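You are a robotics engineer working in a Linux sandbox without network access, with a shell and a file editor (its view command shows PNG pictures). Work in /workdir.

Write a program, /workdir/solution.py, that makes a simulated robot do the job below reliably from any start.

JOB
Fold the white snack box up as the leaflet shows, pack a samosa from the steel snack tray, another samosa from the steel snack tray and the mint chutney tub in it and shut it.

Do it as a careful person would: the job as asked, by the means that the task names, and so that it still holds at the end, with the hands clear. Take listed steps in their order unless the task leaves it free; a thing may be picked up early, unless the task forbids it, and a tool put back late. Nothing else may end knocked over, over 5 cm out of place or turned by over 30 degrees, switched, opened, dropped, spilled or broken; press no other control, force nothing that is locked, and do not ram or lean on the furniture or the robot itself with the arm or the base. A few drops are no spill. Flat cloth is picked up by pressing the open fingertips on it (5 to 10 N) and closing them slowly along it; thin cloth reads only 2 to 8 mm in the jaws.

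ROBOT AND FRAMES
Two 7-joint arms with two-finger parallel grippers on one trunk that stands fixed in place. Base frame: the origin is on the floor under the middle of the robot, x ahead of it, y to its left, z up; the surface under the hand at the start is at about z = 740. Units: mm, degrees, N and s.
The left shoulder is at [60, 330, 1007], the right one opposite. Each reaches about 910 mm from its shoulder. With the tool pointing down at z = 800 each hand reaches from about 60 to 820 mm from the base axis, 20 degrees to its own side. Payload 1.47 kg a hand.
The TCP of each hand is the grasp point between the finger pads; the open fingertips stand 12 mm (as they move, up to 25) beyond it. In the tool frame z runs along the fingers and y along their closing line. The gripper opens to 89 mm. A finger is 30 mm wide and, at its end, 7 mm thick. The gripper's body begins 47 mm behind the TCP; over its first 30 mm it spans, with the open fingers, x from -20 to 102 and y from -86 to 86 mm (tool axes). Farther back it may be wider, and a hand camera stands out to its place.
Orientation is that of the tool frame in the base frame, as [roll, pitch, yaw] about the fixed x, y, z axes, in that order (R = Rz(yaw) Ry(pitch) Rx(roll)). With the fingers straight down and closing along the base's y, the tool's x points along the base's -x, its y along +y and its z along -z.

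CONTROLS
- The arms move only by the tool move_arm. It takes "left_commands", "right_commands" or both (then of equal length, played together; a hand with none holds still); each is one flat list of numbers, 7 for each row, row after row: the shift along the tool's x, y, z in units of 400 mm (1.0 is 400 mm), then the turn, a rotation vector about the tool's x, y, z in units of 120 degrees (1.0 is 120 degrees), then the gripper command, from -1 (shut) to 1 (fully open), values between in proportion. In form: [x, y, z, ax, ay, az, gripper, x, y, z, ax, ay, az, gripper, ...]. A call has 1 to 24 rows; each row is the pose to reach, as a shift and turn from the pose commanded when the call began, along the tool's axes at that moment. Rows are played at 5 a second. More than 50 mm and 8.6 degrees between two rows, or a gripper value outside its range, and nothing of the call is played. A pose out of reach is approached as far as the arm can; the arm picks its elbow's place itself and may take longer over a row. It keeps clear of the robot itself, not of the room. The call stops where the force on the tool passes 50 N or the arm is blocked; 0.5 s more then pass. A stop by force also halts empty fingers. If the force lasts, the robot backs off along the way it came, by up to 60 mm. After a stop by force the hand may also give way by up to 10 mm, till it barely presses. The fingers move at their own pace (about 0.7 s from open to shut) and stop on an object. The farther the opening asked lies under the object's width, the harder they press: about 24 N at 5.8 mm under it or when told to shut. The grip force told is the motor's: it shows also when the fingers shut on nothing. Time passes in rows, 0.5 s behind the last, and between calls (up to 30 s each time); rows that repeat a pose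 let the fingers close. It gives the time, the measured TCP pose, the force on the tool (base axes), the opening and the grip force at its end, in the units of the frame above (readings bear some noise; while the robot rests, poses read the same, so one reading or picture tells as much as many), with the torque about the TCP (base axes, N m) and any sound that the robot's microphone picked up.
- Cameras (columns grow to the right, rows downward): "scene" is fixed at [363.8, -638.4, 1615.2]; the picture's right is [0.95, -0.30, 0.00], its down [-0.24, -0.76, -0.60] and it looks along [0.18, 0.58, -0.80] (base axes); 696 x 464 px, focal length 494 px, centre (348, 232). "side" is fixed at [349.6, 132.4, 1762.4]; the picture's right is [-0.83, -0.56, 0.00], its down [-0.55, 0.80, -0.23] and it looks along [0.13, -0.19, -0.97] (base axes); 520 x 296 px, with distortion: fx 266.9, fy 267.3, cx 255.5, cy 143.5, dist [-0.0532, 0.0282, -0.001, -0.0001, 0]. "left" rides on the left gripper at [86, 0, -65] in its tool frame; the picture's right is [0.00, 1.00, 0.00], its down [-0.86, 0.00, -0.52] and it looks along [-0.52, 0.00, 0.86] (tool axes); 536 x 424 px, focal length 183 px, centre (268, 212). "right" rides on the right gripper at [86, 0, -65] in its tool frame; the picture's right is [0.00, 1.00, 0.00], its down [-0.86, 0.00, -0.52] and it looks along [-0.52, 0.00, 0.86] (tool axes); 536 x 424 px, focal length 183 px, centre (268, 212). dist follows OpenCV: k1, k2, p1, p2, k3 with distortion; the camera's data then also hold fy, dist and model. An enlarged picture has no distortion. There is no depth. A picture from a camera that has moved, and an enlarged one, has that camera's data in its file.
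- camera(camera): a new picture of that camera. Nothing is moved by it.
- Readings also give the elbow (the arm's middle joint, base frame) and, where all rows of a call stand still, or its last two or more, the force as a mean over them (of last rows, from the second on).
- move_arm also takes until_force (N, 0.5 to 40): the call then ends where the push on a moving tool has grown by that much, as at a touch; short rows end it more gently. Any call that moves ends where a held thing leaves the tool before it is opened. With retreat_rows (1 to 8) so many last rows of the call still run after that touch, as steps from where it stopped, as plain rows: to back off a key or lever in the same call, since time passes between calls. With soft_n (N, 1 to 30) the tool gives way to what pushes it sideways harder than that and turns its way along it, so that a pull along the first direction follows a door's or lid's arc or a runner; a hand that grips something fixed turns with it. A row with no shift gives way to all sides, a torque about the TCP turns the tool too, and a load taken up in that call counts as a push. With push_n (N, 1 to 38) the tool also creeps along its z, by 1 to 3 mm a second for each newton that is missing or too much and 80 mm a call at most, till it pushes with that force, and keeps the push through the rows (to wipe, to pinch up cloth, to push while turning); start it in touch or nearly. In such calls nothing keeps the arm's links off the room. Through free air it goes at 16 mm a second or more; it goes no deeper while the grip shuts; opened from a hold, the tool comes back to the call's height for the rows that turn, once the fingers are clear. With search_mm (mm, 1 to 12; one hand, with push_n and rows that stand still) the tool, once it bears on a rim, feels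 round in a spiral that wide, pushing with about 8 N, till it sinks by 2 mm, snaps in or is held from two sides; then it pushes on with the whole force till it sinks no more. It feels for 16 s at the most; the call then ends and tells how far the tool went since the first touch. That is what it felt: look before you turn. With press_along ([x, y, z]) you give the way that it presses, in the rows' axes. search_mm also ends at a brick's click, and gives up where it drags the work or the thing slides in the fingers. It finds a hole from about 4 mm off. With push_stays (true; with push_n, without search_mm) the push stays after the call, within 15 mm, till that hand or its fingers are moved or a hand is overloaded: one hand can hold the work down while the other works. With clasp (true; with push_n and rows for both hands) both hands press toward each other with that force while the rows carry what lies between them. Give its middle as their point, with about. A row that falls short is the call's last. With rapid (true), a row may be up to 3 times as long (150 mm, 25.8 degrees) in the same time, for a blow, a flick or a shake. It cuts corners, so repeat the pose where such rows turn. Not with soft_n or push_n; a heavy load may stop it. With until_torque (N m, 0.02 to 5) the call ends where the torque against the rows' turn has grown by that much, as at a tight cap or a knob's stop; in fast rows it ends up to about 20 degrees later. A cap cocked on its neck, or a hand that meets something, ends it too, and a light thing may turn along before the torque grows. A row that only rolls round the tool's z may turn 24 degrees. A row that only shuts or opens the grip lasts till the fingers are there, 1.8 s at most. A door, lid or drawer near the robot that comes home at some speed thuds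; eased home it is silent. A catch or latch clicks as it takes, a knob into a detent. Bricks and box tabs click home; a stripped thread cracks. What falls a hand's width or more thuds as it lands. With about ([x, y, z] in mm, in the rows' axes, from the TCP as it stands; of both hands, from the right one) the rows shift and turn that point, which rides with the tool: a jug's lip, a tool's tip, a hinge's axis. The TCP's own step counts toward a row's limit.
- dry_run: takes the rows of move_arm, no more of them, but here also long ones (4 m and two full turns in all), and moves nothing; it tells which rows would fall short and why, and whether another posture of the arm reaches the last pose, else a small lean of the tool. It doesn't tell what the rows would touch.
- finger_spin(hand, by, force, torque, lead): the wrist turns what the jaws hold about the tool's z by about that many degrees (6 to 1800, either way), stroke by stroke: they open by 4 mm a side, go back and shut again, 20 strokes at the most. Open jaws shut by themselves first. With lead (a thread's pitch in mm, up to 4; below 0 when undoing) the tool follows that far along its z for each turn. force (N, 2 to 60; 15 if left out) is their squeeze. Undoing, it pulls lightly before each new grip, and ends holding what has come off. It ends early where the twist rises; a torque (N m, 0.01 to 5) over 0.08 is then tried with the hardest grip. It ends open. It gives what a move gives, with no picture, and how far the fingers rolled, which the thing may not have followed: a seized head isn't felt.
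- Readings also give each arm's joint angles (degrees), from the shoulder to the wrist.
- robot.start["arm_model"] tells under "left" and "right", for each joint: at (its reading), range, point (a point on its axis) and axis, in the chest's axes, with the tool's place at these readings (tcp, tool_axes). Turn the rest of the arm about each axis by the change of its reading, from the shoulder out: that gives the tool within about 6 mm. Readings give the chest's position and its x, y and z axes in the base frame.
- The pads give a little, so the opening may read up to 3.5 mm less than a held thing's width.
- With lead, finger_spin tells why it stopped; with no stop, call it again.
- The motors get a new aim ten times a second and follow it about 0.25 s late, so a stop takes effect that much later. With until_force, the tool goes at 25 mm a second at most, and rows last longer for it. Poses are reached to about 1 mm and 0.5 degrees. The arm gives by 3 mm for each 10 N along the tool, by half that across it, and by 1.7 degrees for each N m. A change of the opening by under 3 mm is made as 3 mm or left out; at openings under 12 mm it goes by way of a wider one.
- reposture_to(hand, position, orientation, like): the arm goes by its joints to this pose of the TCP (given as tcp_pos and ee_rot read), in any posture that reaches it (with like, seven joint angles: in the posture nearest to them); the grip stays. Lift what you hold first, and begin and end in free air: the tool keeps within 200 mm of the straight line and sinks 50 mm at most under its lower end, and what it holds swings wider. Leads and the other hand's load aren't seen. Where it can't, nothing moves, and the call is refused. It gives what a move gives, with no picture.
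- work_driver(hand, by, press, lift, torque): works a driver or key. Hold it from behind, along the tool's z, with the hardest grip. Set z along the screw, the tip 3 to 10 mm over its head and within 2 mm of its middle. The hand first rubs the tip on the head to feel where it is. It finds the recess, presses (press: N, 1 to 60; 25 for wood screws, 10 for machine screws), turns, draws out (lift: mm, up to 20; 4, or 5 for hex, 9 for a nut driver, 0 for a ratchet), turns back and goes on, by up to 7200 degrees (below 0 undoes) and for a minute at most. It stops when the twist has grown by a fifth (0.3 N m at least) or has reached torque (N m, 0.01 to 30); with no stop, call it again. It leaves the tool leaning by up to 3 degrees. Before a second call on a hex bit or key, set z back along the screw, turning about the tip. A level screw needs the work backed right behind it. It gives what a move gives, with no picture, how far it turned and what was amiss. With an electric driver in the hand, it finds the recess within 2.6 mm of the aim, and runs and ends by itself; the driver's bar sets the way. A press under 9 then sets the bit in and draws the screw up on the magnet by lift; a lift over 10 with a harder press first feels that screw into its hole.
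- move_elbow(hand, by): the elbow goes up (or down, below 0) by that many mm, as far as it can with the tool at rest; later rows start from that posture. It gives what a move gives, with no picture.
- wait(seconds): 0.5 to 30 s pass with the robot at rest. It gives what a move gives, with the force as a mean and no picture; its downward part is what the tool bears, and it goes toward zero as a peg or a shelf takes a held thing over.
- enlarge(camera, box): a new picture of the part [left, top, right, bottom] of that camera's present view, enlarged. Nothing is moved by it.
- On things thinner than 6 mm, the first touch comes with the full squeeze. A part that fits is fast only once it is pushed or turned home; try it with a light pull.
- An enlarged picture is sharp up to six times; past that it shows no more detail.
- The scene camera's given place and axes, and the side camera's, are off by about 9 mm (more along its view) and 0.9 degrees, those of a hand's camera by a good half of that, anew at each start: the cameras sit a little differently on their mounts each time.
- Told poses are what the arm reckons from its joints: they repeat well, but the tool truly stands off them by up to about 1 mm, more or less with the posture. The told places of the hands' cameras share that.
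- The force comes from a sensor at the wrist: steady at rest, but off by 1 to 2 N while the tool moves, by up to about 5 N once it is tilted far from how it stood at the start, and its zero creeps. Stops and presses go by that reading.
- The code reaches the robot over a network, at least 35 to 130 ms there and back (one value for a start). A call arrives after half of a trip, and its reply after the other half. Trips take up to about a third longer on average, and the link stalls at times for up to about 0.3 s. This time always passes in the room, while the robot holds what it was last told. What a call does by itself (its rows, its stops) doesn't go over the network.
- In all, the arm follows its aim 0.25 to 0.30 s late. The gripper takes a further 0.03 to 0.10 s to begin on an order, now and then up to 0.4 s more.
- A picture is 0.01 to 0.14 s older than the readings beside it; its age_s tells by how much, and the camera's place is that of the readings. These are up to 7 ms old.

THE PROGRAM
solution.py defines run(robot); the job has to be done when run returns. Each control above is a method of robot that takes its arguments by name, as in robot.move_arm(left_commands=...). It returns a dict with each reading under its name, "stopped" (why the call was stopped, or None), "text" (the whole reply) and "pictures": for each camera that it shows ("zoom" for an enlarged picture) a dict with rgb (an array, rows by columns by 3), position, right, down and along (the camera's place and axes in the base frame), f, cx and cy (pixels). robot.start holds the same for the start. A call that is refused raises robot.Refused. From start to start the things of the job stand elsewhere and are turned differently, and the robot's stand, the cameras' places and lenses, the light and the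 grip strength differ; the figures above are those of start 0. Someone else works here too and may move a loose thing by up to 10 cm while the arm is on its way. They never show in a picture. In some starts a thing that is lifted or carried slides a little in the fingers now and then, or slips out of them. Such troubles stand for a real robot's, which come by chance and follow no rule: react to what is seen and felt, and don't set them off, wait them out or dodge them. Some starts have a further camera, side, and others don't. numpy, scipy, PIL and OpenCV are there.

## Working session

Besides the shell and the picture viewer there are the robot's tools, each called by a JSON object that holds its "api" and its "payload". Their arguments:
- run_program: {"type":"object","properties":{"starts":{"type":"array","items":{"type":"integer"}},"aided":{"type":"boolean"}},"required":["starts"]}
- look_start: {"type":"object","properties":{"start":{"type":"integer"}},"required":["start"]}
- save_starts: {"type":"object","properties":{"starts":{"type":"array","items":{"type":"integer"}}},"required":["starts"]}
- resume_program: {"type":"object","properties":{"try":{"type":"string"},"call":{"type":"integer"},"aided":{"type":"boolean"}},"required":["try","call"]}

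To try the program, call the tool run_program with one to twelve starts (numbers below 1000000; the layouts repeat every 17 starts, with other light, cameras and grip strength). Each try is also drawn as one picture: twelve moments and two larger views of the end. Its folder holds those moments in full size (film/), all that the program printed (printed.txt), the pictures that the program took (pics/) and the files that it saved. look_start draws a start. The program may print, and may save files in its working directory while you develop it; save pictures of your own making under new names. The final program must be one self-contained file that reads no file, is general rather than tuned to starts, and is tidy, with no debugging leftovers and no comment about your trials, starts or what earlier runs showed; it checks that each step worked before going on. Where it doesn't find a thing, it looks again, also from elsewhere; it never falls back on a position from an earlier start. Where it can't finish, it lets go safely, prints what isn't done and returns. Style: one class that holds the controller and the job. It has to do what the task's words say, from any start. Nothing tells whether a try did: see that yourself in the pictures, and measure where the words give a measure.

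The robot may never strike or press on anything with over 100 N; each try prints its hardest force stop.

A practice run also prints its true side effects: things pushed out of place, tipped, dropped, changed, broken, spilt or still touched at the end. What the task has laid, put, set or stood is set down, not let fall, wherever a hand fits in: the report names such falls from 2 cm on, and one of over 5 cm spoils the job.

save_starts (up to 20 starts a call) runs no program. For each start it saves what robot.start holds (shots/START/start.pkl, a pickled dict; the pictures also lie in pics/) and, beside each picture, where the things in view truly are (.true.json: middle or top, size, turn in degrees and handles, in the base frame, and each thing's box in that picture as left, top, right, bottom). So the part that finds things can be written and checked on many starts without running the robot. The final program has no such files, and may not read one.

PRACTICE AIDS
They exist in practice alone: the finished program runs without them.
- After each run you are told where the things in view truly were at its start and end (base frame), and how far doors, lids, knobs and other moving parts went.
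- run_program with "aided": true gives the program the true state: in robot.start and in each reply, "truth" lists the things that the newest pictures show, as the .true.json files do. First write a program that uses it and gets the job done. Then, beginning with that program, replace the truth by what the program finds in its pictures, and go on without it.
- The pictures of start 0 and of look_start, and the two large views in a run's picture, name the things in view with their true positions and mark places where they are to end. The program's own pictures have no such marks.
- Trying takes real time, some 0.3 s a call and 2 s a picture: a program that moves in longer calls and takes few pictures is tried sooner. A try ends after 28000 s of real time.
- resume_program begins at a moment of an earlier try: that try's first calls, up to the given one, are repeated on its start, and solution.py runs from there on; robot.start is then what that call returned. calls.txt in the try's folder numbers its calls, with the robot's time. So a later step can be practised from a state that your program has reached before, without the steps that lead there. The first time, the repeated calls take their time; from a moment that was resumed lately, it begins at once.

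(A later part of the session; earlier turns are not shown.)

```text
truly, at the end (base frame, mm): white snack box middle [512.0, -87.0, 741.0], turned -173.0 degrees; samosa middle [462.0, -119.0, 752.0], turned 125.0 degrees; samosa middle [558.0, -95.0, 752.0], turned 6.0 degrees; mint chutney tub middle [509.0, -64.0, 754.0], turned 65.0 degrees; white snack box wall top middle [502.0, -10.0, 797.0], turned to 87.1 degrees (shut 90.0, open 0.0); white snack box front wall middle [502.0, -8.0, 769.0], turned to 89.5 degrees (shut 90.0, open 0.0); white snack box inner wall middle [503.0, -13.0, 770.0], turned to 92.1 degrees (shut 90.0, open 0.0); white snack box lid flap middle [503.0, -16.0, 770.0], turned to 86.8 degrees (shut 90.0, open 0.0); white snack box left front ear middle [569.0, -2.0, 769.0], turned to 89.6 degrees (shut 90.0, open 0.0); white snack box right front ear middle [436.0, -18.0, 769.0], turned to 89.6 degrees (shut 90.0, open 0.0); white snack box lid middle [512.0, -92.0, 796.0], turned to 93.2 degrees (shut 90.0, open 0.0); white snack box left lid wing middle [601.0, -78.0, 774.0], turned to 96.9 degrees (shut 90.0, open 0.0); white snack box right lid wing middle [422.0, -100.0, 774.0], turned to 95.5 degrees (shut 90.0, open 0.0); white snack box left side middle [607.0, -76.0, 769.0], turned to 90.1 degrees (shut 90.0, open 0.0); white snack box right side middle [416.0, -98.0, 769.0], turned to 90.2 degrees (shut 90.0, open 0.0); white snack box back wall middle [521.0, -167.0, 769.0], turned to 87.9 degrees (shut 90.0, open 0.0)
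truly, parts that move: white snack box right side turns from 90 (shut) to 0 (open) degrees: 0 at the start, 0 to 154.5 on the way, 90.2 at the end; white snack box right back ear turns from 90 (shut) to 0 (open) degrees: 0 at the start, -46.9 to 153.7 on the way, 89.5 at the end; white snack box right front ear turns from 90 (shut) to 0 (open) degrees: -0 at the start, -47 to 153.2 on the way, 89.6 at the end; white snack box back wall turns from 90 (shut) to 0 (open) degrees: -0 at the start, -0.1 to 90.4 on the way, 87.9 at the end; white snack box front wall turns from 90 (shut) to 0 (open) degrees: -0 at the start, -0.1 to 90.6 on the way, 89.5 at the end; white snack box right lid wing turns from 90 (shut) to 0 (open) degrees: 0 at the start, 0 to 163.1 on the way, 95.5 at the end; white snack box wall top turns from 90 (shut) to 0 (open) degrees: -0 at the start, -0 to 90.9 on the way, 87.1 at the end; white snack box lid turns from 90 (shut) to 0 (open) degrees: 0 at the start, -1.6 to 93.3 on the way, 93.2 at the end
The box is folded, packed and shut.

start 305: the program ran to its end; ended at 818 s after 383 calls; force stops 0; side effects: none; picture: runs/112_start305/film.png
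truly, at the start (base frame, mm): white snack box middle [473.0, -171.0, 741.0], turned 171.0 degrees; samosa middle [618.0, 134.0, 754.0], turned 166.0 degrees; white snack box inside top [473.0, -172.0, 742.0], turned 171.0 degrees; samosa middle [696.0, 164.0, 754.0], turned 116.0 degrees; mint chutney tub middle [532.0, 111.0, 756.0], turned 108.0 degrees; steel snack tray middle [618.0, 140.0, 746.0], turned 108.0 degrees; white snack box right side middle [350.0, -153.0, 741.0], turned to -0.0 degrees (shut 90.0, open 0.0); white snack box back wall middle [457.0, -278.0, 741.0], turned to -0.0 degrees (shut 90.0, open 0.0); white snack box right back ear middle [335.0, -258.0, 741.0], turned to 0.0 degrees (shut 90.0, open 0.0); white snack box inner wall middle [498.0, -5.0, 741.0], turned to 0.0 degrees (shut 90.0, open 0.0); white snack box front wall middle [489.0, -65.0, 741.0], turned to -0.0 degrees (shut 90.0, open 0.0); white snack box right front ear middle [366.0, -47.0, 741.0], turned to -0.0 degrees (shut 90.0, open 0.0); white snack box wall top middle [494.0, -35.0, 741.0], turned to 0.0 degrees (shut 90.0, open 0.0); white snack box left side middle [596.0, -190.0, 741.0], turned to 0.0 degrees (shut 90.0, open 0.0); white snack box lid middle [441.0, -381.0, 741.0], turned to 0.0 degrees (shut 90.0, open 0.0); white snack box left back ear middle [579.0, -295.0, 741.0], turned to 0.0 degrees (shut 90.0, open 0.0)
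truly, at the end (base frame, mm): white snack box middle [433.0, -163.0, 741.0], turned 178.0 degrees; samosa middle [391.0, -188.0, 752.0], turned -122.0 degrees; white snack box inside top [433.0, -164.0, 742.0], turned 178.0 degrees; samosa middle [475.0, -180.0, 752.0], turned -2.0 degrees; mint chutney tub middle [433.0, -140.0, 754.0], turned 119.0 degrees; white snack box wall top middle [435.0, -85.0, 797.0], turned to 88.5 degrees (shut 90.0, open 0.0); white snack box front wall middle [435.0, -83.0, 769.0], turned to 89.5 degrees (shut 90.0, open 0.0); white snack box lid flap middle [435.0, -92.0, 771.0], turned to 87.1 degrees (shut 90.0, open 0.0); white snack box inner wall middle [435.0, -88.0, 770.0], turned to 90.8 degrees (shut 90.0, open 0.0); white snack box right front ear middle [369.0, -84.0, 769.0], turned to 89.6 degrees (shut 90.0, open 0.0); white snack box left front ear middle [502.0, -87.0, 768.0], turned to 89.6 degrees (shut 90.0, open 0.0); white snack box lid middle [433.0, -168.0, 796.0], turned to 92.9 degrees (shut 90.0, open 0.0); white snack box right lid wing middle [343.0, -162.0, 774.0], turned to 96.1 degrees (shut 90.0, open 0.0); white snack box left lid wing middle [524.0, -167.0, 774.0], turned to 95.5 degrees (shut 90.0, open 0.0); white snack box right side middle [337.0, -160.0, 769.0], turned to 89.7 degrees (shut 90.0, open 0.0); white snack box left side middle [529.0, -165.0, 769.0], turned to 90.8 degrees (shut 90.0, open 0.0)
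truly, parts that move: white snack box right side turns from 90 (shut) to 0 (open) degrees: -0 at the start, -0 to 154.9 on the way, 89.7 at the end; white snack box back wall turns from 90 (shut) to 0 (open) degrees: -0 at the start, -0.1 to 90.4 on the way, 87.9 at the end; white snack box right back ear turns from 90 (shut) to 0 (open) degrees: 0 at the start, -48.5 to 154.7 on the way, 89.5 at the end; white snack box inner wall turns from 90 (shut) to 0 (open) degrees: 0 at the start, 0 to 138.7 on the way, 90.8 at the end; white snack box front wall turns from 90 (shut) to 0 (open) degrees: -0 at the start, -0.1 to 90.6 on the way, 89.5 at the end; white snack box right front ear turns from 90 (shut) to 0 (open) degrees: -0 at the start, -48.6 to 154.6 on the way, 89.6 at the end; white snack box wall top turns from 90 (shut) to 0 (open) degrees: 0 at the start, 0 to 92.2 on the way, 88.5 at the end; white snack box left side turns from 90 (shut) to 0 (open) degrees: 0 at the start, 0 to 153.7 on the way, 90.8 at the end
The box is folded, packed and shut.

start 306: the program ran to its end; ended at 832 s after 388 calls; force stops 0; side effects: none; picture: runs/112_start306/film.png
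truly, at the start (base frame, mm): white snack box middle [499.0, -129.0, 741.0], turned -158.0 degrees; samosa middle [566.0, 157.0, 756.0], turned 92.0 degrees; white snack box inside top [499.0, -130.0, 742.0], turned -158.0 degrees; samosa middle [617.0, 91.0, 756.0], turned 42.0 degrees; mint chutney tub middle [520.0, 233.0, 757.0], turned 34.0 degrees; white snack box right side middle [384.0, -175.0, 741.0], turned to 0.0 degrees (shut 90.0, open 0.0); steel snack tray middle [571.0, 159.0, 747.0], turned 34.0 degrees; white snack box front wall middle [459.0, -29.0, 741.0], turned to 0.0 degrees (shut 90.0, open 0.0); white snack box right front ear middle [345.0, -76.0, 741.0], turned to 0.0 degrees (shut 90.0, open 0.0); white snack box wall top middle [448.0, -1.0, 741.0], turned to 0.0 degrees (shut 90.0, open 0.0); white snack box back wall middle [539.0, -229.0, 741.0], turned to -0.0 degrees (shut 90.0, open 0.0); white snack box right back ear middle [423.0, -274.0, 741.0], turned to -0.0 degrees (shut 90.0, open 0.0); white snack box inner wall middle [437.0, 27.0, 741.0], turned to 0.0 degrees (shut 90.0, open 0.0); white snack box left side middle [614.0, -83.0, 741.0], turned to -0.2 degrees (shut 90.0, open 0.0); white snack box left front ear middle [574.0, 15.0, 741.0], turned to -0.0 degrees (shut 90.0, open 0.0); white snack box left back ear middle [653.0, -182.0, 741.0], turned to 0.0 degrees (shut 90.0, open 0.0)
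truly, at the end (base frame, mm): white snack box middle [465.0, -142.0, 741.0], turned -166.0 degrees; samosa middle [431.0, -177.0, 752.0], turned -107.0 degrees; samosa middle [511.0, -146.0, 752.0], turned 14.0 degrees; mint chutney tub middle [459.0, -121.0, 754.0], turned 77.0 degrees; white snack box wall top middle [446.0, -67.0, 797.0], turned to 87.4 degrees (shut 90.0, open 0.0); white snack box lid flap middle [447.0, -73.0, 774.0], turned to 88.2 degrees (shut 90.0, open 0.0); white snack box front wall middle [445.0, -65.0, 769.0], turned to 89.5 degrees (shut 90.0, open 0.0); white snack box inner wall middle [446.0, -70.0, 770.0], turned to 91.9 degrees (shut 90.0, open 0.0); white snack box right front ear middle [381.0, -84.0, 769.0], turned to 89.6 degrees (shut 90.0, open 0.0); white snack box left front ear middle [511.0, -51.0, 769.0], turned to 89.6 degrees (shut 90.0, open 0.0); white snack box lid middle [466.0, -148.0, 798.0], turned to 91.6 degrees (shut 90.0, open 0.0); white snack box right lid wing middle [377.0, -166.0, 776.0], turned to 95.7 degrees (shut 90.0, open 0.0); white snack box left lid wing middle [552.0, -122.0, 776.0], turned to 96.3 degrees (shut 90.0, open 0.0); white snack box right side middle [371.0, -166.0, 769.0], turned to 89.7 degrees (shut 90.0, open 0.0); white snack box left side middle [558.0, -119.0, 769.0], turned to 89.8 degrees (shut 90.0, open 0.0); white snack box back wall middle [484.0, -221.0, 769.0], turned to 87.9 degrees (shut 90.0, open 0.0)
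truly, parts that move: white snack box right side turns from 90 (shut) to 0 (open) degrees: 0 at the start, 0 to 156 on the way, 89.7 at the end; white snack box front wall turns from 90 (shut) to 0 (open) degrees: 0 at the start, -0.1 to 90.6 on the way, 89.5 at the end; white snack box right front ear turns from 90 (shut) to 0 (open) degrees: 0 at the start, -52.9 to 154.5 on the way, 89.6 at the end; white snack box wall top turns from 90 (shut) to 0 (open) degrees: 0 at the start, 0 to 91.1 on the way, 87.4 at the end; white snack box back wall turns from 90 (shut) to 0 (open) degrees: -0 at the start, -0 to 90.4 on the way, 87.9 at the end; white snack box right back ear turns from 90 (shut) to 0 (open) degrees: -0 at the start, -52.8 to 155.1 on the way, 89.5 at the end; white snack box inner wall turns from 90 (shut) to 0 (open) degrees: 0 at the start, 0 to 137.9 on the way, 91.9 at the end; white snack box left side turns from 90 (shut) to 0 (open) degrees: -0.2 at the start, -0.2 to 155.9 on the way, 89.8 at the end
The box is folded, packed and shut.

start 307: the program ran to its end; ended at 880 s after 404 calls; force stops 0; side effects: none; picture: runs/112_start307/film.png
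truly, at the start (base frame, mm): white snack box middle [440.0, -240.0, 741.0], turned 180.0 degrees; samosa middle [380.0, 48.0, 754.0], turned -49.0 degrees; white snack box inside top [440.0, -242.0, 742.0], turned 180.0 degrees; samosa middle [447.0, 98.0, 754.0], turned 1.0 degrees; mint chutney tub middle [524.0, 142.0, 756.0], turned -57.0 degrees; steel snack tray middle [449.0, 92.0, 746.0], turned -57.0 degrees; white snack box inner wall middle [440.0, -72.0, 741.0], turned to -0.0 degrees (shut 90.0, open 0.0); white snack box wall top middle [440.0, -102.0, 741.0], turned to -0.0 degrees (shut 90.0, open 0.0); white snack box front wall middle [440.0, -133.0, 741.0], turned to -0.0 degrees (shut 90.0, open 0.0); white snack box right side middle [316.0, -240.0, 741.0], turned to -0.0 degrees (shut 90.0, open 0.0); white snack box right front ear middle [316.0, -133.0, 741.0], turned to -0.0 degrees (shut 90.0, open 0.0); white snack box left front ear middle [564.0, -134.0, 741.0], turned to -0.0 degrees (shut 90.0, open 0.0); white snack box back wall middle [440.0, -348.0, 741.0], turned to -0.0 degrees (shut 90.0, open 0.0); white snack box left side middle [564.0, -241.0, 741.0], turned to 0.0 degrees (shut 90.0, open 0.0); white snack box right back ear middle [316.0, -347.0, 741.0], turned to 0.0 degrees (shut 90.0, open 0.0); white snack box left back ear middle [563.0, -347.0, 741.0], turned to 0.0 degrees (shut 90.0, open 0.0)
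truly, at the end (base frame, mm): white snack box middle [497.0, -132.0, 741.0], turned 167.0 degrees; samosa middle [447.0, -135.0, 752.0], turned -13.0 degrees; white snack box inside top [496.0, -133.0, 742.0], turned 167.0 degrees; samosa middle [539.0, -169.0, 752.0], turned -134.0 degrees; mint chutney tub middle [501.0, -110.0, 754.0], turned -70.0 degrees; white snack box wall top middle [515.0, -57.0, 797.0], turned to 86.7 degrees (shut 90.0, open 0.0); white snack box front wall middle [515.0, -55.0, 769.0], turned to 89.5 degrees (shut 90.0, open 0.0); white snack box lid flap middle [513.0, -63.0, 772.0], turned to 87.3 degrees (shut 90.0, open 0.0); white snack box inner wall middle [514.0, -60.0, 770.0], turned to 92.6 degrees (shut 90.0, open 0.0); white snack box left front ear middle [580.0, -72.0, 769.0], turned to 89.6 degrees (shut 90.0, open 0.0); white snack box lid middle [495.0, -138.0, 796.0], turned to 92.6 degrees (shut 90.0, open 0.0); white snack box right lid wing middle [409.0, -113.0, 774.0], turned to 96.0 degrees (shut 90.0, open 0.0); white snack box left lid wing middle [584.0, -155.0, 774.0], turned to 95.2 degrees (shut 90.0, open 0.0); steel snack tray middle [449.0, 93.0, 746.0], turned -57.0 degrees; white snack box right side middle [403.0, -110.0, 769.0], turned to 90.0 degrees (shut 90.0, open 0.0); white snack box left side middle [590.0, -155.0, 769.0], turned to 89.7 degrees (shut 90.0, open 0.0)
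truly, parts that move: white snack box inner wall turns from 90 (shut) to 0 (open) degrees: -0 at the start, -0 to 138.7 on the way, 92.6 at the end; white snack box wall top turns from 90 (shut) to 0 (open) degrees: -0 at the start, -0 to 91.7 on the way, 86.7 at the end; white snack box front wall turns from 90 (shut) to 0 (open) degrees: -0 at the start, -0.1 to 90.5 on the way, 89.5 at the end; white snack box right side turns from 90 (shut) to 0 (open) degrees: -0 at the start, -0 to 155.2 on the way, 90 at the end; white snack box right front ear turns from 90 (shut) to 0 (open) degrees: -0 at the start, -49.9 to 152.6 on the way, 89.6 at the end; white snack box left front ear turns from 90 (shut) to 0 (open) degrees: -0 at the start, -40.6 to 154 on the way, 89.6 at the end; white snack box back wall turns from 90 (shut) to 0 (open) degrees: -0 at the start, -0.1 to 90.4 on the way, 87.9 at the end; white snack box left side turns from 90 (shut) to 0 (open) degrees: 0 at the start, 0 to 153.2 on the way, 89.7 at the end
The box is folded, packed and shut.

start 308: the program ran to its end; ended at 824 s after 387 calls; force stops 0; side effects: none; picture: runs/112_start308/film.png
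truly, at the start (base frame, mm): white snack box middle [384.0, -26.0, 741.0], turned -178.0 degrees; samosa middle [483.0, 214.0, 756.0], turned 91.0 degrees; white snack box inside top [384.0, -27.0, 742.0], turned -178.0 degrees; samosa middle [400.0, 219.0, 756.0], turned 141.0 degrees; mint chutney tub middle [313.0, 236.0, 757.0], turned 83.0 degrees; white snack box left side middle [508.0, -21.0, 741.0], turned to 0.0 degrees (shut 90.0, open 0.0); white snack box left front ear middle [504.0, 85.0, 741.0], turned to -0.0 degrees (shut 90.0, open 0.0); white snack box front wall middle [380.0, 82.0, 741.0], turned to 0.0 degrees (shut 90.0, open 0.0); white snack box left back ear middle [511.0, -128.0, 741.0], turned to 0.0 degrees (shut 90.0, open 0.0); white snack box back wall middle [387.0, -133.0, 741.0], turned to 0.1 degrees (shut 90.0, open 0.0); white snack box wall top middle [379.0, 112.0, 741.0], turned to -0.1 degrees (shut 90.0, open 0.0); white snack box inner wall middle [378.0, 142.0, 741.0], turned to -0.1 degrees (shut 90.0, open 0.0); steel snack tray middle [402.0, 225.0, 747.0], turned 83.0 degrees; white snack box right side middle [260.0, -30.0, 741.0], turned to -0.0 degrees (shut 90.0, open 0.0); white snack box right front ear middle [256.0, 76.0, 741.0], turned to -0.0 degrees (shut 90.0, open 0.0); white snack box left lid wing middle [506.0, -237.0, 741.0], turned to 0.0 degrees (shut 90.0, open 0.0)
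truly, at the end (base frame, mm): white snack box middle [438.0, -111.0, 741.0], turned -178.0 degrees; samosa middle [396.0, -138.0, 752.0], turned -118.0 degrees; white snack box inside top [438.0, -112.0, 742.0], turned -178.0 degrees; samosa middle [483.0, -123.0, 752.0], turned 2.0 degrees; mint chutney tub middle [437.0, -87.0, 754.0], turned 100.0 degrees; white snack box wall top middle [436.0, -34.0, 797.0], turned to 87.7 degrees (shut 90.0, open 0.0); white snack box lid flap middle [436.0, -40.0, 773.0], turned to 87.7 degrees (shut 90.0, open 0.0); white snack box front wall middle [435.0, -31.0, 769.0], turned to 89.5 degrees (shut 90.0, open 0.0); white snack box inner wall middle [436.0, -37.0, 770.0], turned to 91.6 degrees (shut 90.0, open 0.0); white snack box left front ear middle [502.0, -31.0, 769.0], turned to 89.6 degrees (shut 90.0, open 0.0); white snack box right front ear middle [369.0, -36.0, 769.0], turned to 89.6 degrees (shut 90.0, open 0.0); white snack box lid middle [439.0, -117.0, 797.0], turned to 92.2 degrees (shut 90.0, open 0.0); white snack box right lid wing middle [348.0, -116.0, 775.0], turned to 95.7 degrees (shut 90.0, open 0.0); white snack box left lid wing middle [529.0, -110.0, 775.0], turned to 95.1 degrees (shut 90.0, open 0.0); white snack box left side middle [535.0, -108.0, 769.0], turned to 89.6 degrees (shut 90.0, open 0.0); white snack box right side middle [342.0, -115.0, 769.0], turned to 89.6 degrees (shut 90.0, open 0.0)
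truly, parts that move: white snack box left side turns from 90 (shut) to 0 (open) degrees: 0 at the start, 0 to 151.8 on the way, 89.6 at the end; white snack box left front ear turns from 90 (shut) to 0 (open) degrees: -0 at the start, -35 to 154.3 on the way, 89.6 at the end; white snack box front wall turns from 90 (shut) to 0 (open) degrees: 0 at the start, -0.1 to 90.6 on the way, 89.5 at the end; white snack box left back ear turns from 90 (shut) to 0 (open) degrees: 0 at the start, -35 to 154 on the way, 89.5 at the end; white snack box back wall turns from 90 (shut) to 0 (open) degrees: 0.1 at the start, 0 to 90.4 on the way, 87.9 at the end; white snack box wall top turns from 90 (shut) to 0 (open) degrees: -0.1 at the start, -0.1 to 91.1 on the way, 87.7 at the end; white snack box inner wall turns from 90 (shut) to 0 (open) degrees: -0.1 at the start, -0.1 to 135.3 on the way, 91.6 at the end; white snack box right side turns from 90 (shut) to 0 (open) degrees: -0 at the start, -0 to 155.9 on the way, 89.6 at the end
The box is folded, packed and shut.

start 309: the program ran to its end; ended at 802 s after 380 calls; force stops 0; side effects: none; picture: runs/112_start309/film.png
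truly, at the start (base frame, mm): white snack box middle [382.0, -186.0, 741.0], turned -174.0 degrees; samosa middle [564.0, 197.0, 754.0], turned 92.0 degrees; white snack box inside top [382.0, -187.0, 742.0], turned -174.0 degrees; samosa middle [615.0, 131.0, 754.0], turned 42.0 degrees; mint chutney tub middle [520.0, 274.0, 756.0], turned 34.0 degrees; steel snack tray middle [570.0, 199.0, 746.0], turned 34.0 degrees; white snack box left side middle [506.0, -173.0, 741.0], turned to 0.0 degrees (shut 90.0, open 0.0); roti cloth middle [456.0, 531.0, 753.0], its own corners [[380.0, 536.0, 741.0], [456.0, 578.0, 741.0], [582.0, 582.0, 741.0], [469.0, 481.0, 741.0]], 30% lying open; white snack box back wall middle [394.0, -293.0, 741.0], turned to -0.0 degrees (shut 90.0, open 0.0); white snack box front wall middle [371.0, -79.0, 741.0], turned to -0.0 degrees (shut 90.0, open 0.0); white snack box left back ear middle [517.0, -278.0, 741.0], turned to 0.0 degrees (shut 90.0, open 0.0); white snack box left front ear middle [494.0, -67.0, 741.0], turned to -0.0 degrees (shut 90.0, open 0.0); white snack box wall top middle [368.0, -48.0, 741.0], turned to -0.0 degrees (shut 90.0, open 0.0); white snack box right side middle [259.0, -199.0, 741.0], turned to -0.0 degrees (shut 90.0, open 0.0); white snack box inner wall middle [364.0, -19.0, 741.0], turned to -0.0 degrees (shut 90.0, open 0.0); snack box leaflet middle [709.0, -205.0, 873.0], turned -101.0 degrees
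truly, at the end (base frame, mm): white snack box middle [392.0, -172.0, 741.0], turned -177.0 degrees; samosa middle [353.0, -196.0, 752.0], turned -117.0 degrees; white snack box inside top [392.0, -173.0, 742.0], turned -177.0 degrees; samosa middle [437.0, -183.0, 752.0], turned 3.0 degrees; mint chutney tub middle [390.0, -146.0, 754.0], turned 52.0 degrees; white snack box wall top middle [388.0, -94.0, 797.0], turned to 87.4 degrees (shut 90.0, open 0.0); white snack box lid flap middle [388.0, -101.0, 774.0], turned to 88.0 degrees (shut 90.0, open 0.0); white snack box front wall middle [388.0, -92.0, 769.0], turned to 89.5 degrees (shut 90.0, open 0.0); white snack box inner wall middle [388.0, -97.0, 770.0], turned to 91.9 degrees (shut 90.0, open 0.0); white snack box left front ear middle [454.0, -91.0, 768.0], turned to 89.6 degrees (shut 90.0, open 0.0); white snack box right front ear middle [321.0, -98.0, 769.0], turned to 89.6 degrees (shut 90.0, open 0.0); white snack box lid middle [393.0, -177.0, 797.0], turned to 91.9 degrees (shut 90.0, open 0.0); white snack box left lid wing middle [483.0, -168.0, 775.0], turned to 95.2 degrees (shut 90.0, open 0.0); white snack box left side middle [488.0, -166.0, 769.0], turned to 90.5 degrees (shut 90.0, open 0.0); white snack box right side middle [297.0, -177.0, 769.0], turned to 90.5 degrees (shut 90.0, open 0.0); white snack box back wall middle [397.0, -252.0, 769.0], turned to 87.9 degrees (shut 90.0, open 0.0)
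truly, parts that move: white snack box left side turns from 90 (shut) to 0 (open) degrees: 0 at the start, 0 to 153.4 on the way, 90.5 at the end; white snack box back wall turns from 90 (shut) to 0 (open) degrees: -0 at the start, -0.1 to 90.4 on the way, 87.9 at the end; white snack box front wall turns from 90 (shut) to 0 (open) degrees: -0 at the start, -0.1 to 90.6 on the way, 89.5 at the end; white snack box left back ear turns from 90 (shut) to 0 (open) degrees: 0 at the start, -41.6 to 153.7 on the way, 89.5 at the end; white snack box left front ear turns from 90 (shut) to 0 (open) degrees: -0 at the start, -41.7 to 152.8 on the way, 89.6 at the end; white snack box wall top turns from 90 (shut) to 0 (open) degrees: -0 at the start, -0 to 91.2 on the way, 87.4 at the end; white snack box right side turns from 90 (shut) to 0 (open) degrees: -0 at the start, -0 to 155.9 on the way, 90.5 at the end; white snack box inner wall turns from 90 (shut) to 0 (open) degrees: -0 at the start, -0 to 142.9 on the way, 91.9 at the end
The box is folded, packed and shut.

start 310: the program ran to its end; ended at 792 s after 379 calls; force stops 0; side effects: none; picture: runs/112_start310/film.png
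truly, at the start (base frame, mm): white snack box middle [408.0, -214.0, 741.0], turned -175.0 degrees; samosa middle [552.0, 200.0, 754.0], turned 127.0 degrees; white snack box inside top [408.0, -216.0, 742.0], turned -175.0 degrees; samosa middle [632.0, 175.0, 754.0], turned 77.0 degrees; mint chutney tub middle [472.0, 237.0, 756.0], turned 69.0 degrees; snack box leaflet middle [717.0, -186.0, 873.0], turned -102.0 degrees; steel snack tray middle [556.0, 205.0, 746.0], turned 69.0 degrees; white snack box left back ear middle [541.0, -309.0, 741.0], turned to 0.0 degrees (shut 90.0, open 0.0); white snack box left side middle [532.0, -203.0, 741.0], turned to 0.0 degrees (shut 90.0, open 0.0); white snack box left lid wing middle [542.0, -418.0, 741.0], turned to 0.0 degrees (shut 90.0, open 0.0); white snack box back wall middle [418.0, -322.0, 741.0], turned to -0.0 degrees (shut 90.0, open 0.0); white snack box lid middle [428.0, -425.0, 741.0], turned to 0.0 degrees (shut 90.0, open 0.0); white snack box left front ear middle [521.0, -97.0, 741.0], turned to -0.0 degrees (shut 90.0, open 0.0); white snack box inner wall middle [392.0, -47.0, 741.0], turned to 0.0 degrees (shut 90.0, open 0.0); white snack box lid flap middle [438.0, -525.0, 741.0], turned to -0.0 degrees (shut 90.0, open 0.0); white snack box front wall middle [398.0, -107.0, 741.0], turned to -0.0 degrees (shut 90.0, open 0.0)
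truly, at the end (base frame, mm): white snack box middle [407.0, -160.0, 741.0], turned -177.0 degrees; samosa middle [365.0, -187.0, 752.0], turned -118.0 degrees; white snack box inside top [407.0, -161.0, 742.0], turned -177.0 degrees; samosa middle [451.0, -173.0, 752.0], turned 2.0 degrees; mint chutney tub middle [406.0, -138.0, 754.0], turned 87.0 degrees; white snack box wall top middle [403.0, -83.0, 797.0], turned to 87.9 degrees (shut 90.0, open 0.0); white snack box front wall middle [403.0, -80.0, 769.0], turned to 89.5 degrees (shut 90.0, open 0.0); white snack box inner wall middle [403.0, -85.0, 770.0], turned to 91.4 degrees (shut 90.0, open 0.0); white snack box lid flap middle [403.0, -89.0, 770.0], turned to 86.7 degrees (shut 90.0, open 0.0); white snack box left front ear middle [470.0, -80.0, 769.0], turned to 89.6 degrees (shut 90.0, open 0.0); white snack box right front ear middle [337.0, -86.0, 769.0], turned to 89.6 degrees (shut 90.0, open 0.0); white snack box lid middle [407.0, -166.0, 795.0], turned to 93.2 degrees (shut 90.0, open 0.0); white snack box left lid wing middle [497.0, -158.0, 773.0], turned to 95.3 degrees (shut 90.0, open 0.0); white snack box right lid wing middle [316.0, -166.0, 773.0], turned to 95.1 degrees (shut 90.0, open 0.0); white snack box left side middle [503.0, -156.0, 769.0], turned to 89.8 degrees (shut 90.0, open 0.0); white snack box right side middle [311.0, -165.0, 769.0], turned to 90.1 degrees (shut 90.0, open 0.0)
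truly, parts that move: white snack box left back ear turns from 90 (shut) to 0 (open) degrees: 0 at the start, -45.4 to 153.7 on the way, 89.5 at the end; white snack box left side turns from 90 (shut) to 0 (open) degrees: 0 at the start, 0 to 154.3 on the way, 89.8 at the end; white snack box left lid wing turns from 90 (shut) to 0 (open) degrees: 0 at the start, 0 to 163.5 on the way, 95.3 at the end; white snack box back wall turns from 90 (shut) to 0 (open) degrees: -0 at the start, -0 to 90.4 on the way, 87.9 at the end; white snack box lid turns from 90 (shut) to 0 (open) degrees: 0 at the start, -1.7 to 93.2 on the way, 93.2 at the end; white snack box left front ear turns from 90 (shut) to 0 (open) degrees: -0 at the start, -45.5 to 154.4 on the way, 89.6 at the end; white snack box inner wall turns from 90 (shut) to 0 (open) degrees: 0 at the start, 0 to 141 on the way, 91.4 at the end; white snack box lid flap turns from 90 (shut) to 0 (open) degrees: -0 at the start, -0 to 146.3 on the way, 86.7 at the end
The box is folded, packed and shut.

start 311: the program ran to its end; ended at 940 s after 441 calls; force stops 0; side effects: none; picture: runs/112_start311/film.png
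truly, at the start (base frame, mm): white snack box middle [509.0, -240.0, 741.0], turned -20.0 degrees; samosa middle [543.0, 192.0, 754.0], turned -46.0 degrees; white snack box inside top [509.0, -238.0, 742.0], turned -20.0 degrees; samosa middle [461.0, 208.0, 754.0], turned -96.0 degrees; mint chutney tub middle [627.0, 165.0, 756.0], turned -104.0 degrees; white snack box left side middle [392.0, -197.0, 741.0], turned to 0.0 degrees (shut 90.0, open 0.0); white snack box left back ear middle [429.0, -97.0, 741.0], turned to 0.0 degrees (shut 90.0, open 0.0); white snack box left front ear middle [356.0, -297.0, 741.0], turned to -0.0 degrees (shut 90.0, open 0.0); white snack box back wall middle [545.0, -138.0, 741.0], turned to -0.0 degrees (shut 90.0, open 0.0); white snack box front wall middle [472.0, -341.0, 741.0], turned to -0.0 degrees (shut 90.0, open 0.0); white snack box wall top middle [461.0, -369.0, 741.0], turned to 0.0 degrees (shut 90.0, open 0.0); white snack box left lid wing middle [475.0, 2.0, 741.0], turned to 0.0 degrees (shut 90.0, open 0.0); white snack box inner wall middle [451.0, -397.0, 741.0], turned to 0.0 degrees (shut 90.0, open 0.0); white snack box lid middle [581.0, -41.0, 741.0], turned to 0.0 degrees (shut 90.0, open 0.0); white snack box right side middle [625.0, -282.0, 741.0], turned to -0.0 degrees (shut 90.0, open 0.0); steel snack tray middle [540.0, 187.0, 746.0], turned -104.0 degrees
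truly, at the end (base frame, mm): white snack box middle [498.0, -88.0, 741.0], turned -166.0 degrees; samosa middle [457.0, -111.0, 752.0], turned 14.0 degrees; white snack box inside top [499.0, -90.0, 742.0], turned -166.0 degrees; mint chutney tub middle [494.0, -64.0, 754.0], turned -75.0 degrees; white snack box wall top middle [480.0, -13.0, 797.0], turned to 87.2 degrees (shut 90.0, open 0.0); white snack box lid flap middle [481.0, -19.0, 772.0], turned to 87.6 degrees (shut 90.0, open 0.0); white snack box front wall middle [479.0, -11.0, 769.0], turned to 89.5 degrees (shut 90.0, open 0.0); white snack box inner wall middle [481.0, -16.0, 770.0], turned to 92.1 degrees (shut 90.0, open 0.0); white snack box right front ear middle [415.0, -29.0, 769.0], turned to 89.6 degrees (shut 90.0, open 0.0); white snack box left front ear middle [544.0, 3.0, 769.0], turned to 89.6 degrees (shut 90.0, open 0.0); white snack box lid middle [500.0, -94.0, 797.0], turned to 92.3 degrees (shut 90.0, open 0.0); white snack box right lid wing middle [411.0, -112.0, 775.0], turned to 95.7 degrees (shut 90.0, open 0.0); white snack box left lid wing middle [586.0, -69.0, 775.0], turned to 95.6 degrees (shut 90.0, open 0.0); white snack box right side middle [405.0, -111.0, 769.0], turned to 89.6 degrees (shut 90.0, open 0.0); white snack box left side middle [591.0, -66.0, 769.0], turned to 90.5 degrees (shut 90.0, open 0.0); steel snack tray middle [540.0, 187.0, 746.0], turned -104.0 degrees
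truly, parts that move: white snack box left side turns from 90 (shut) to 0 (open) degrees: 0 at the start, -0.1 to 153.1 on the way, 90.5 at the end; white snack box left back ear turns from 90 (shut) to 0 (open) degrees: 0 at the start, -40.1 to 154.4 on the way, 89.5 at the end; white snack box left front ear turns from 90 (shut) to 0 (open) degrees: -0 at the start, -40.2 to 155.2 on the way, 89.6 at the end; white snack box back wall turns from 90 (shut) to 0 (open) degrees: -0 at the start, -0.3 to 90.4 on the way, 87.9 at the end; white snack box front wall turns from 90 (shut) to 0 (open) degrees: -0 at the start, -0.2 to 90.6 on the way, 89.5 at the end; white snack box wall top turns from 90 (shut) to 0 (open) degrees: 0 at the start, -0.5 to 91 on the way, 87.2 at the end; white snack box left lid wing turns from 90 (shut) to 0 (open) degrees: 0 at the start, 0 to 163.2 on the way, 95.6 at the end; white snack box inner wall turns from 90 (shut) to 0 (open) degrees: 0 at the start, 0 to 141 on the way, 92.1 at the end
The box is folded, packed and shut.

start 312: the program ran to its end; ended at 790 s after 380 calls; force stops 0; side effects: none; picture: runs/112_start312/film.png
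truly, at the start (base frame, mm): white snack box middle [595.0, -82.0, 741.0], turned -174.0 degrees; samosa middle [689.0, 252.0, 754.0], turned -130.0 degrees; white snack box inside top [595.0, -83.0, 742.0], turned -174.0 degrees; samosa middle [748.0, 193.0, 754.0], turned -80.0 degrees; mint chutney tub middle [803.0, 123.0, 756.0], turned -138.0 degrees; white snack box right back ear middle [482.0, -200.0, 741.0], turned to 0.0 degrees (shut 90.0, open 0.0); white snack box back wall middle [606.0, -189.0, 741.0], turned to -0.0 degrees (shut 90.0, open 0.0); white snack box right side middle [472.0, -94.0, 741.0], turned to -0.0 degrees (shut 90.0, open 0.0); white snack box right lid wing middle [502.0, -308.0, 741.0], turned to 0.0 degrees (shut 90.0, open 0.0); white snack box lid middle [616.0, -293.0, 741.0], turned to 0.0 degrees (shut 90.0, open 0.0); white snack box left back ear middle [729.0, -176.0, 741.0], turned to 0.0 degrees (shut 90.0, open 0.0); white snack box right front ear middle [462.0, 12.0, 741.0], turned to -0.0 degrees (shut 90.0, open 0.0); white snack box left lid wing middle [730.0, -286.0, 741.0], turned to 0.0 degrees (shut 90.0, open 0.0); white snack box lid flap middle [625.0, -392.0, 741.0], turned to -0.0 degrees (shut 90.0, open 0.0); white snack box front wall middle [585.0, 25.0, 741.0], turned to -0.0 degrees (shut 90.0, open 0.0); white snack box left side middle [719.0, -70.0, 741.0], turned to 0.0 degrees (shut 90.0, open 0.0)
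truly, at the end (base frame, mm): white snack box middle [516.0, -91.0, 741.0], turned -173.0 degrees; samosa middle [466.0, -109.0, 752.0], turned 7.0 degrees; white snack box inside top [516.0, -92.0, 742.0], turned -173.0 degrees; samosa middle [568.0, -109.0, 752.0], turned -113.0 degrees; mint chutney tub middle [511.0, -67.0, 754.0], turned -116.0 degrees; white snack box wall top middle [506.0, -14.0, 797.0], turned to 87.4 degrees (shut 90.0, open 0.0); white snack box lid flap middle [506.0, -20.0, 773.0], turned to 87.7 degrees (shut 90.0, open 0.0); white snack box front wall middle [505.0, -12.0, 769.0], turned to 89.5 degrees (shut 90.0, open 0.0); white snack box inner wall middle [506.0, -17.0, 770.0], turned to 91.9 degrees (shut 90.0, open 0.0); white snack box right front ear middle [439.0, -22.0, 769.0], turned to 89.6 degrees (shut 90.0, open 0.0); white snack box left front ear middle [571.0, -6.0, 768.0], turned to 89.6 degrees (shut 90.0, open 0.0); white snack box lid middle [516.0, -96.0, 797.0], turned to 92.2 degrees (shut 90.0, open 0.0); white snack box right lid wing middle [426.0, -104.0, 775.0], turned to 95.9 degrees (shut 90.0, open 0.0); white snack box left lid wing middle [605.0, -81.0, 775.0], turned to 97.6 degrees (shut 90.0, open 0.0); white snack box right side middle [420.0, -103.0, 769.0], turned to 89.7 degrees (shut 90.0, open 0.0); white snack box left side middle [610.0, -79.0, 769.0], turned to 91.2 degrees (shut 90.0, open 0.0)
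truly, parts that move: white snack box right back ear turns from 90 (shut) to 0 (open) degrees: 0 at the start, -45.7 to 154.4 on the way, 89.5 at the end; white snack box back wall turns from 90 (shut) to 0 (open) degrees: -0 at the start, -0.1 to 90.4 on the way, 87.9 at the end; white snack box right side turns from 90 (shut) to 0 (open) degrees: -0 at the start, -0 to 154.3 on the way, 89.7 at the end; white snack box right lid wing turns from 90 (shut) to 0 (open) degrees: 0 at the start, 0 to 163.9 on the way, 95.9 at the end; white snack box lid turns from 90 (shut) to 0 (open) degrees: 0 at the start, -1.7 to 92.7 on the way, 92.2 at the end; white snack box left back ear turns from 90 (shut) to 0 (open) degrees: 0 at the start, -49.9 to 154.9 on the way, 89.6 at the end; white snack box right front ear turns from 90 (shut) to 0 (open) degrees: -0 at the start, -45.8 to 153.9 on the way, 89.6 at the end; white snack box left lid wing turns from 90 (shut) to 0 (open) degrees: 0 at the start, 0 to 163.8 on the way, 97.6 at the end
The box is folded, packed and shut.

start 313: the program ran to its end; ended at 793 s after 369 calls; force stops 0; side effects: none; picture: runs/112_start313/film.png
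truly, at the start (base frame, mm): white snack box middle [461.0, -237.0, 741.0], turned 173.0 degrees; samosa middle [590.0, 116.0, 754.0], turned -46.0 degrees; white snack box inside top [461.0, -238.0, 742.0], turned 173.0 degrees; samosa middle [507.0, 131.0, 754.0], turned -96.0 degrees; mint chutney tub middle [674.0, 90.0, 756.0], turned -104.0 degrees; white snack box right side middle [338.0, -221.0, 741.0], turned to -0.0 degrees (shut 90.0, open 0.0); white snack box front wall middle [475.0, -130.0, 741.0], turned to -0.0 degrees (shut 90.0, open 0.0); white snack box right front ear middle [352.0, -115.0, 741.0], turned to -0.0 degrees (shut 90.0, open 0.0); white snack box wall top middle [479.0, -100.0, 741.0], turned to -0.0 degrees (shut 90.0, open 0.0); steel snack tray middle [587.0, 111.0, 746.0], turned -104.0 degrees; white snack box inner wall middle [483.0, -70.0, 741.0], turned to -0.0 degrees (shut 90.0, open 0.0); white snack box back wall middle [447.0, -343.0, 741.0], turned to -0.0 degrees (shut 90.0, open 0.0); white snack box right back ear middle [324.0, -326.0, 741.0], turned to 0.0 degrees (shut 90.0, open 0.0); white snack box left side middle [584.0, -253.0, 741.0], turned to 0.0 degrees (shut 90.0, open 0.0); white snack box left front ear middle [598.0, -147.0, 741.0], turned to -0.0 degrees (shut 90.0, open 0.0); snack box leaflet middle [728.0, -227.0, 873.0], turned -103.0 degrees
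truly, at the end (base frame, mm): white snack box middle [401.0, -173.0, 741.0], turned -179.0 degrees; white snack box inside top [401.0, -174.0, 742.0], turned -179.0 degrees; samosa middle [452.0, -196.0, 752.0], turned -119.0 degrees; mint chutney tub middle [400.0, -150.0, 754.0], turned -87.0 degrees; white snack box wall top middle [399.0, -95.0, 797.0], turned to 87.0 degrees (shut 90.0, open 0.0); white snack box lid flap middle [399.0, -102.0, 774.0], turned to 88.1 degrees (shut 90.0, open 0.0); white snack box front wall middle [399.0, -93.0, 769.0], turned to 89.5 degrees (shut 90.0, open 0.0); white snack box inner wall middle [399.0, -98.0, 770.0], turned to 92.3 degrees (shut 90.0, open 0.0); white snack box right front ear middle [333.0, -97.0, 769.0], turned to 89.6 degrees (shut 90.0, open 0.0); white snack box left front ear middle [466.0, -94.0, 769.0], turned to 89.6 degrees (shut 90.0, open 0.0); white snack box lid middle [401.0, -178.0, 797.0], turned to 91.8 degrees (shut 90.0, open 0.0); white snack box right lid wing middle [311.0, -177.0, 776.0], turned to 95.5 degrees (shut 90.0, open 0.0); white snack box left lid wing middle [491.0, -172.0, 776.0], turned to 95.9 degrees (shut 90.0, open 0.0); white snack box right side middle [305.0, -175.0, 769.0], turned to 90.1 degrees (shut 90.0, open 0.0); white snack box left side middle [497.0, -170.0, 769.0], turned to 90.2 degrees (shut 90.0, open 0.0); white snack box back wall middle [403.0, -253.0, 769.0], turned to 87.9 degrees (shut 90.0, open 0.0)
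truly, parts that move: white snack box right side turns from 90 (shut) to 0 (open) degrees: -0 at the start, -0 to 155.3 on the way, 90.1 at the end; white snack box front wall turns from 90 (shut) to 0 (open) degrees: -0 at the start, -0.2 to 90.6 on the way, 89.5 at the end; white snack box right front ear turns from 90 (shut) to 0 (open) degrees: -0 at the start, -50.1 to 153.1 on the way, 89.6 at the end; white snack box wall top turns from 90 (shut) to 0 (open) degrees: -0 at the start, -0 to 90.7 on the way, 87 at the end; white snack box inner wall turns from 90 (shut) to 0 (open) degrees: -0 at the start, -0 to 140.5 on the way, 92.3 at the end; white snack box back wall turns from 90 (shut) to 0 (open) degrees: -0 at the start, -0 to 90.4 on the way, 87.9 at the end; white snack box right back ear turns from 90 (shut) to 0 (open) degrees: 0 at the start, -50.1 to 153.9 on the way, 89.5 at the end; white snack box left side turns from 90 (shut) to 0 (open) degrees: 0 at the start, 0 to 154.5 on the way, 90.2 at the end
The box is folded, packed and shut.
```

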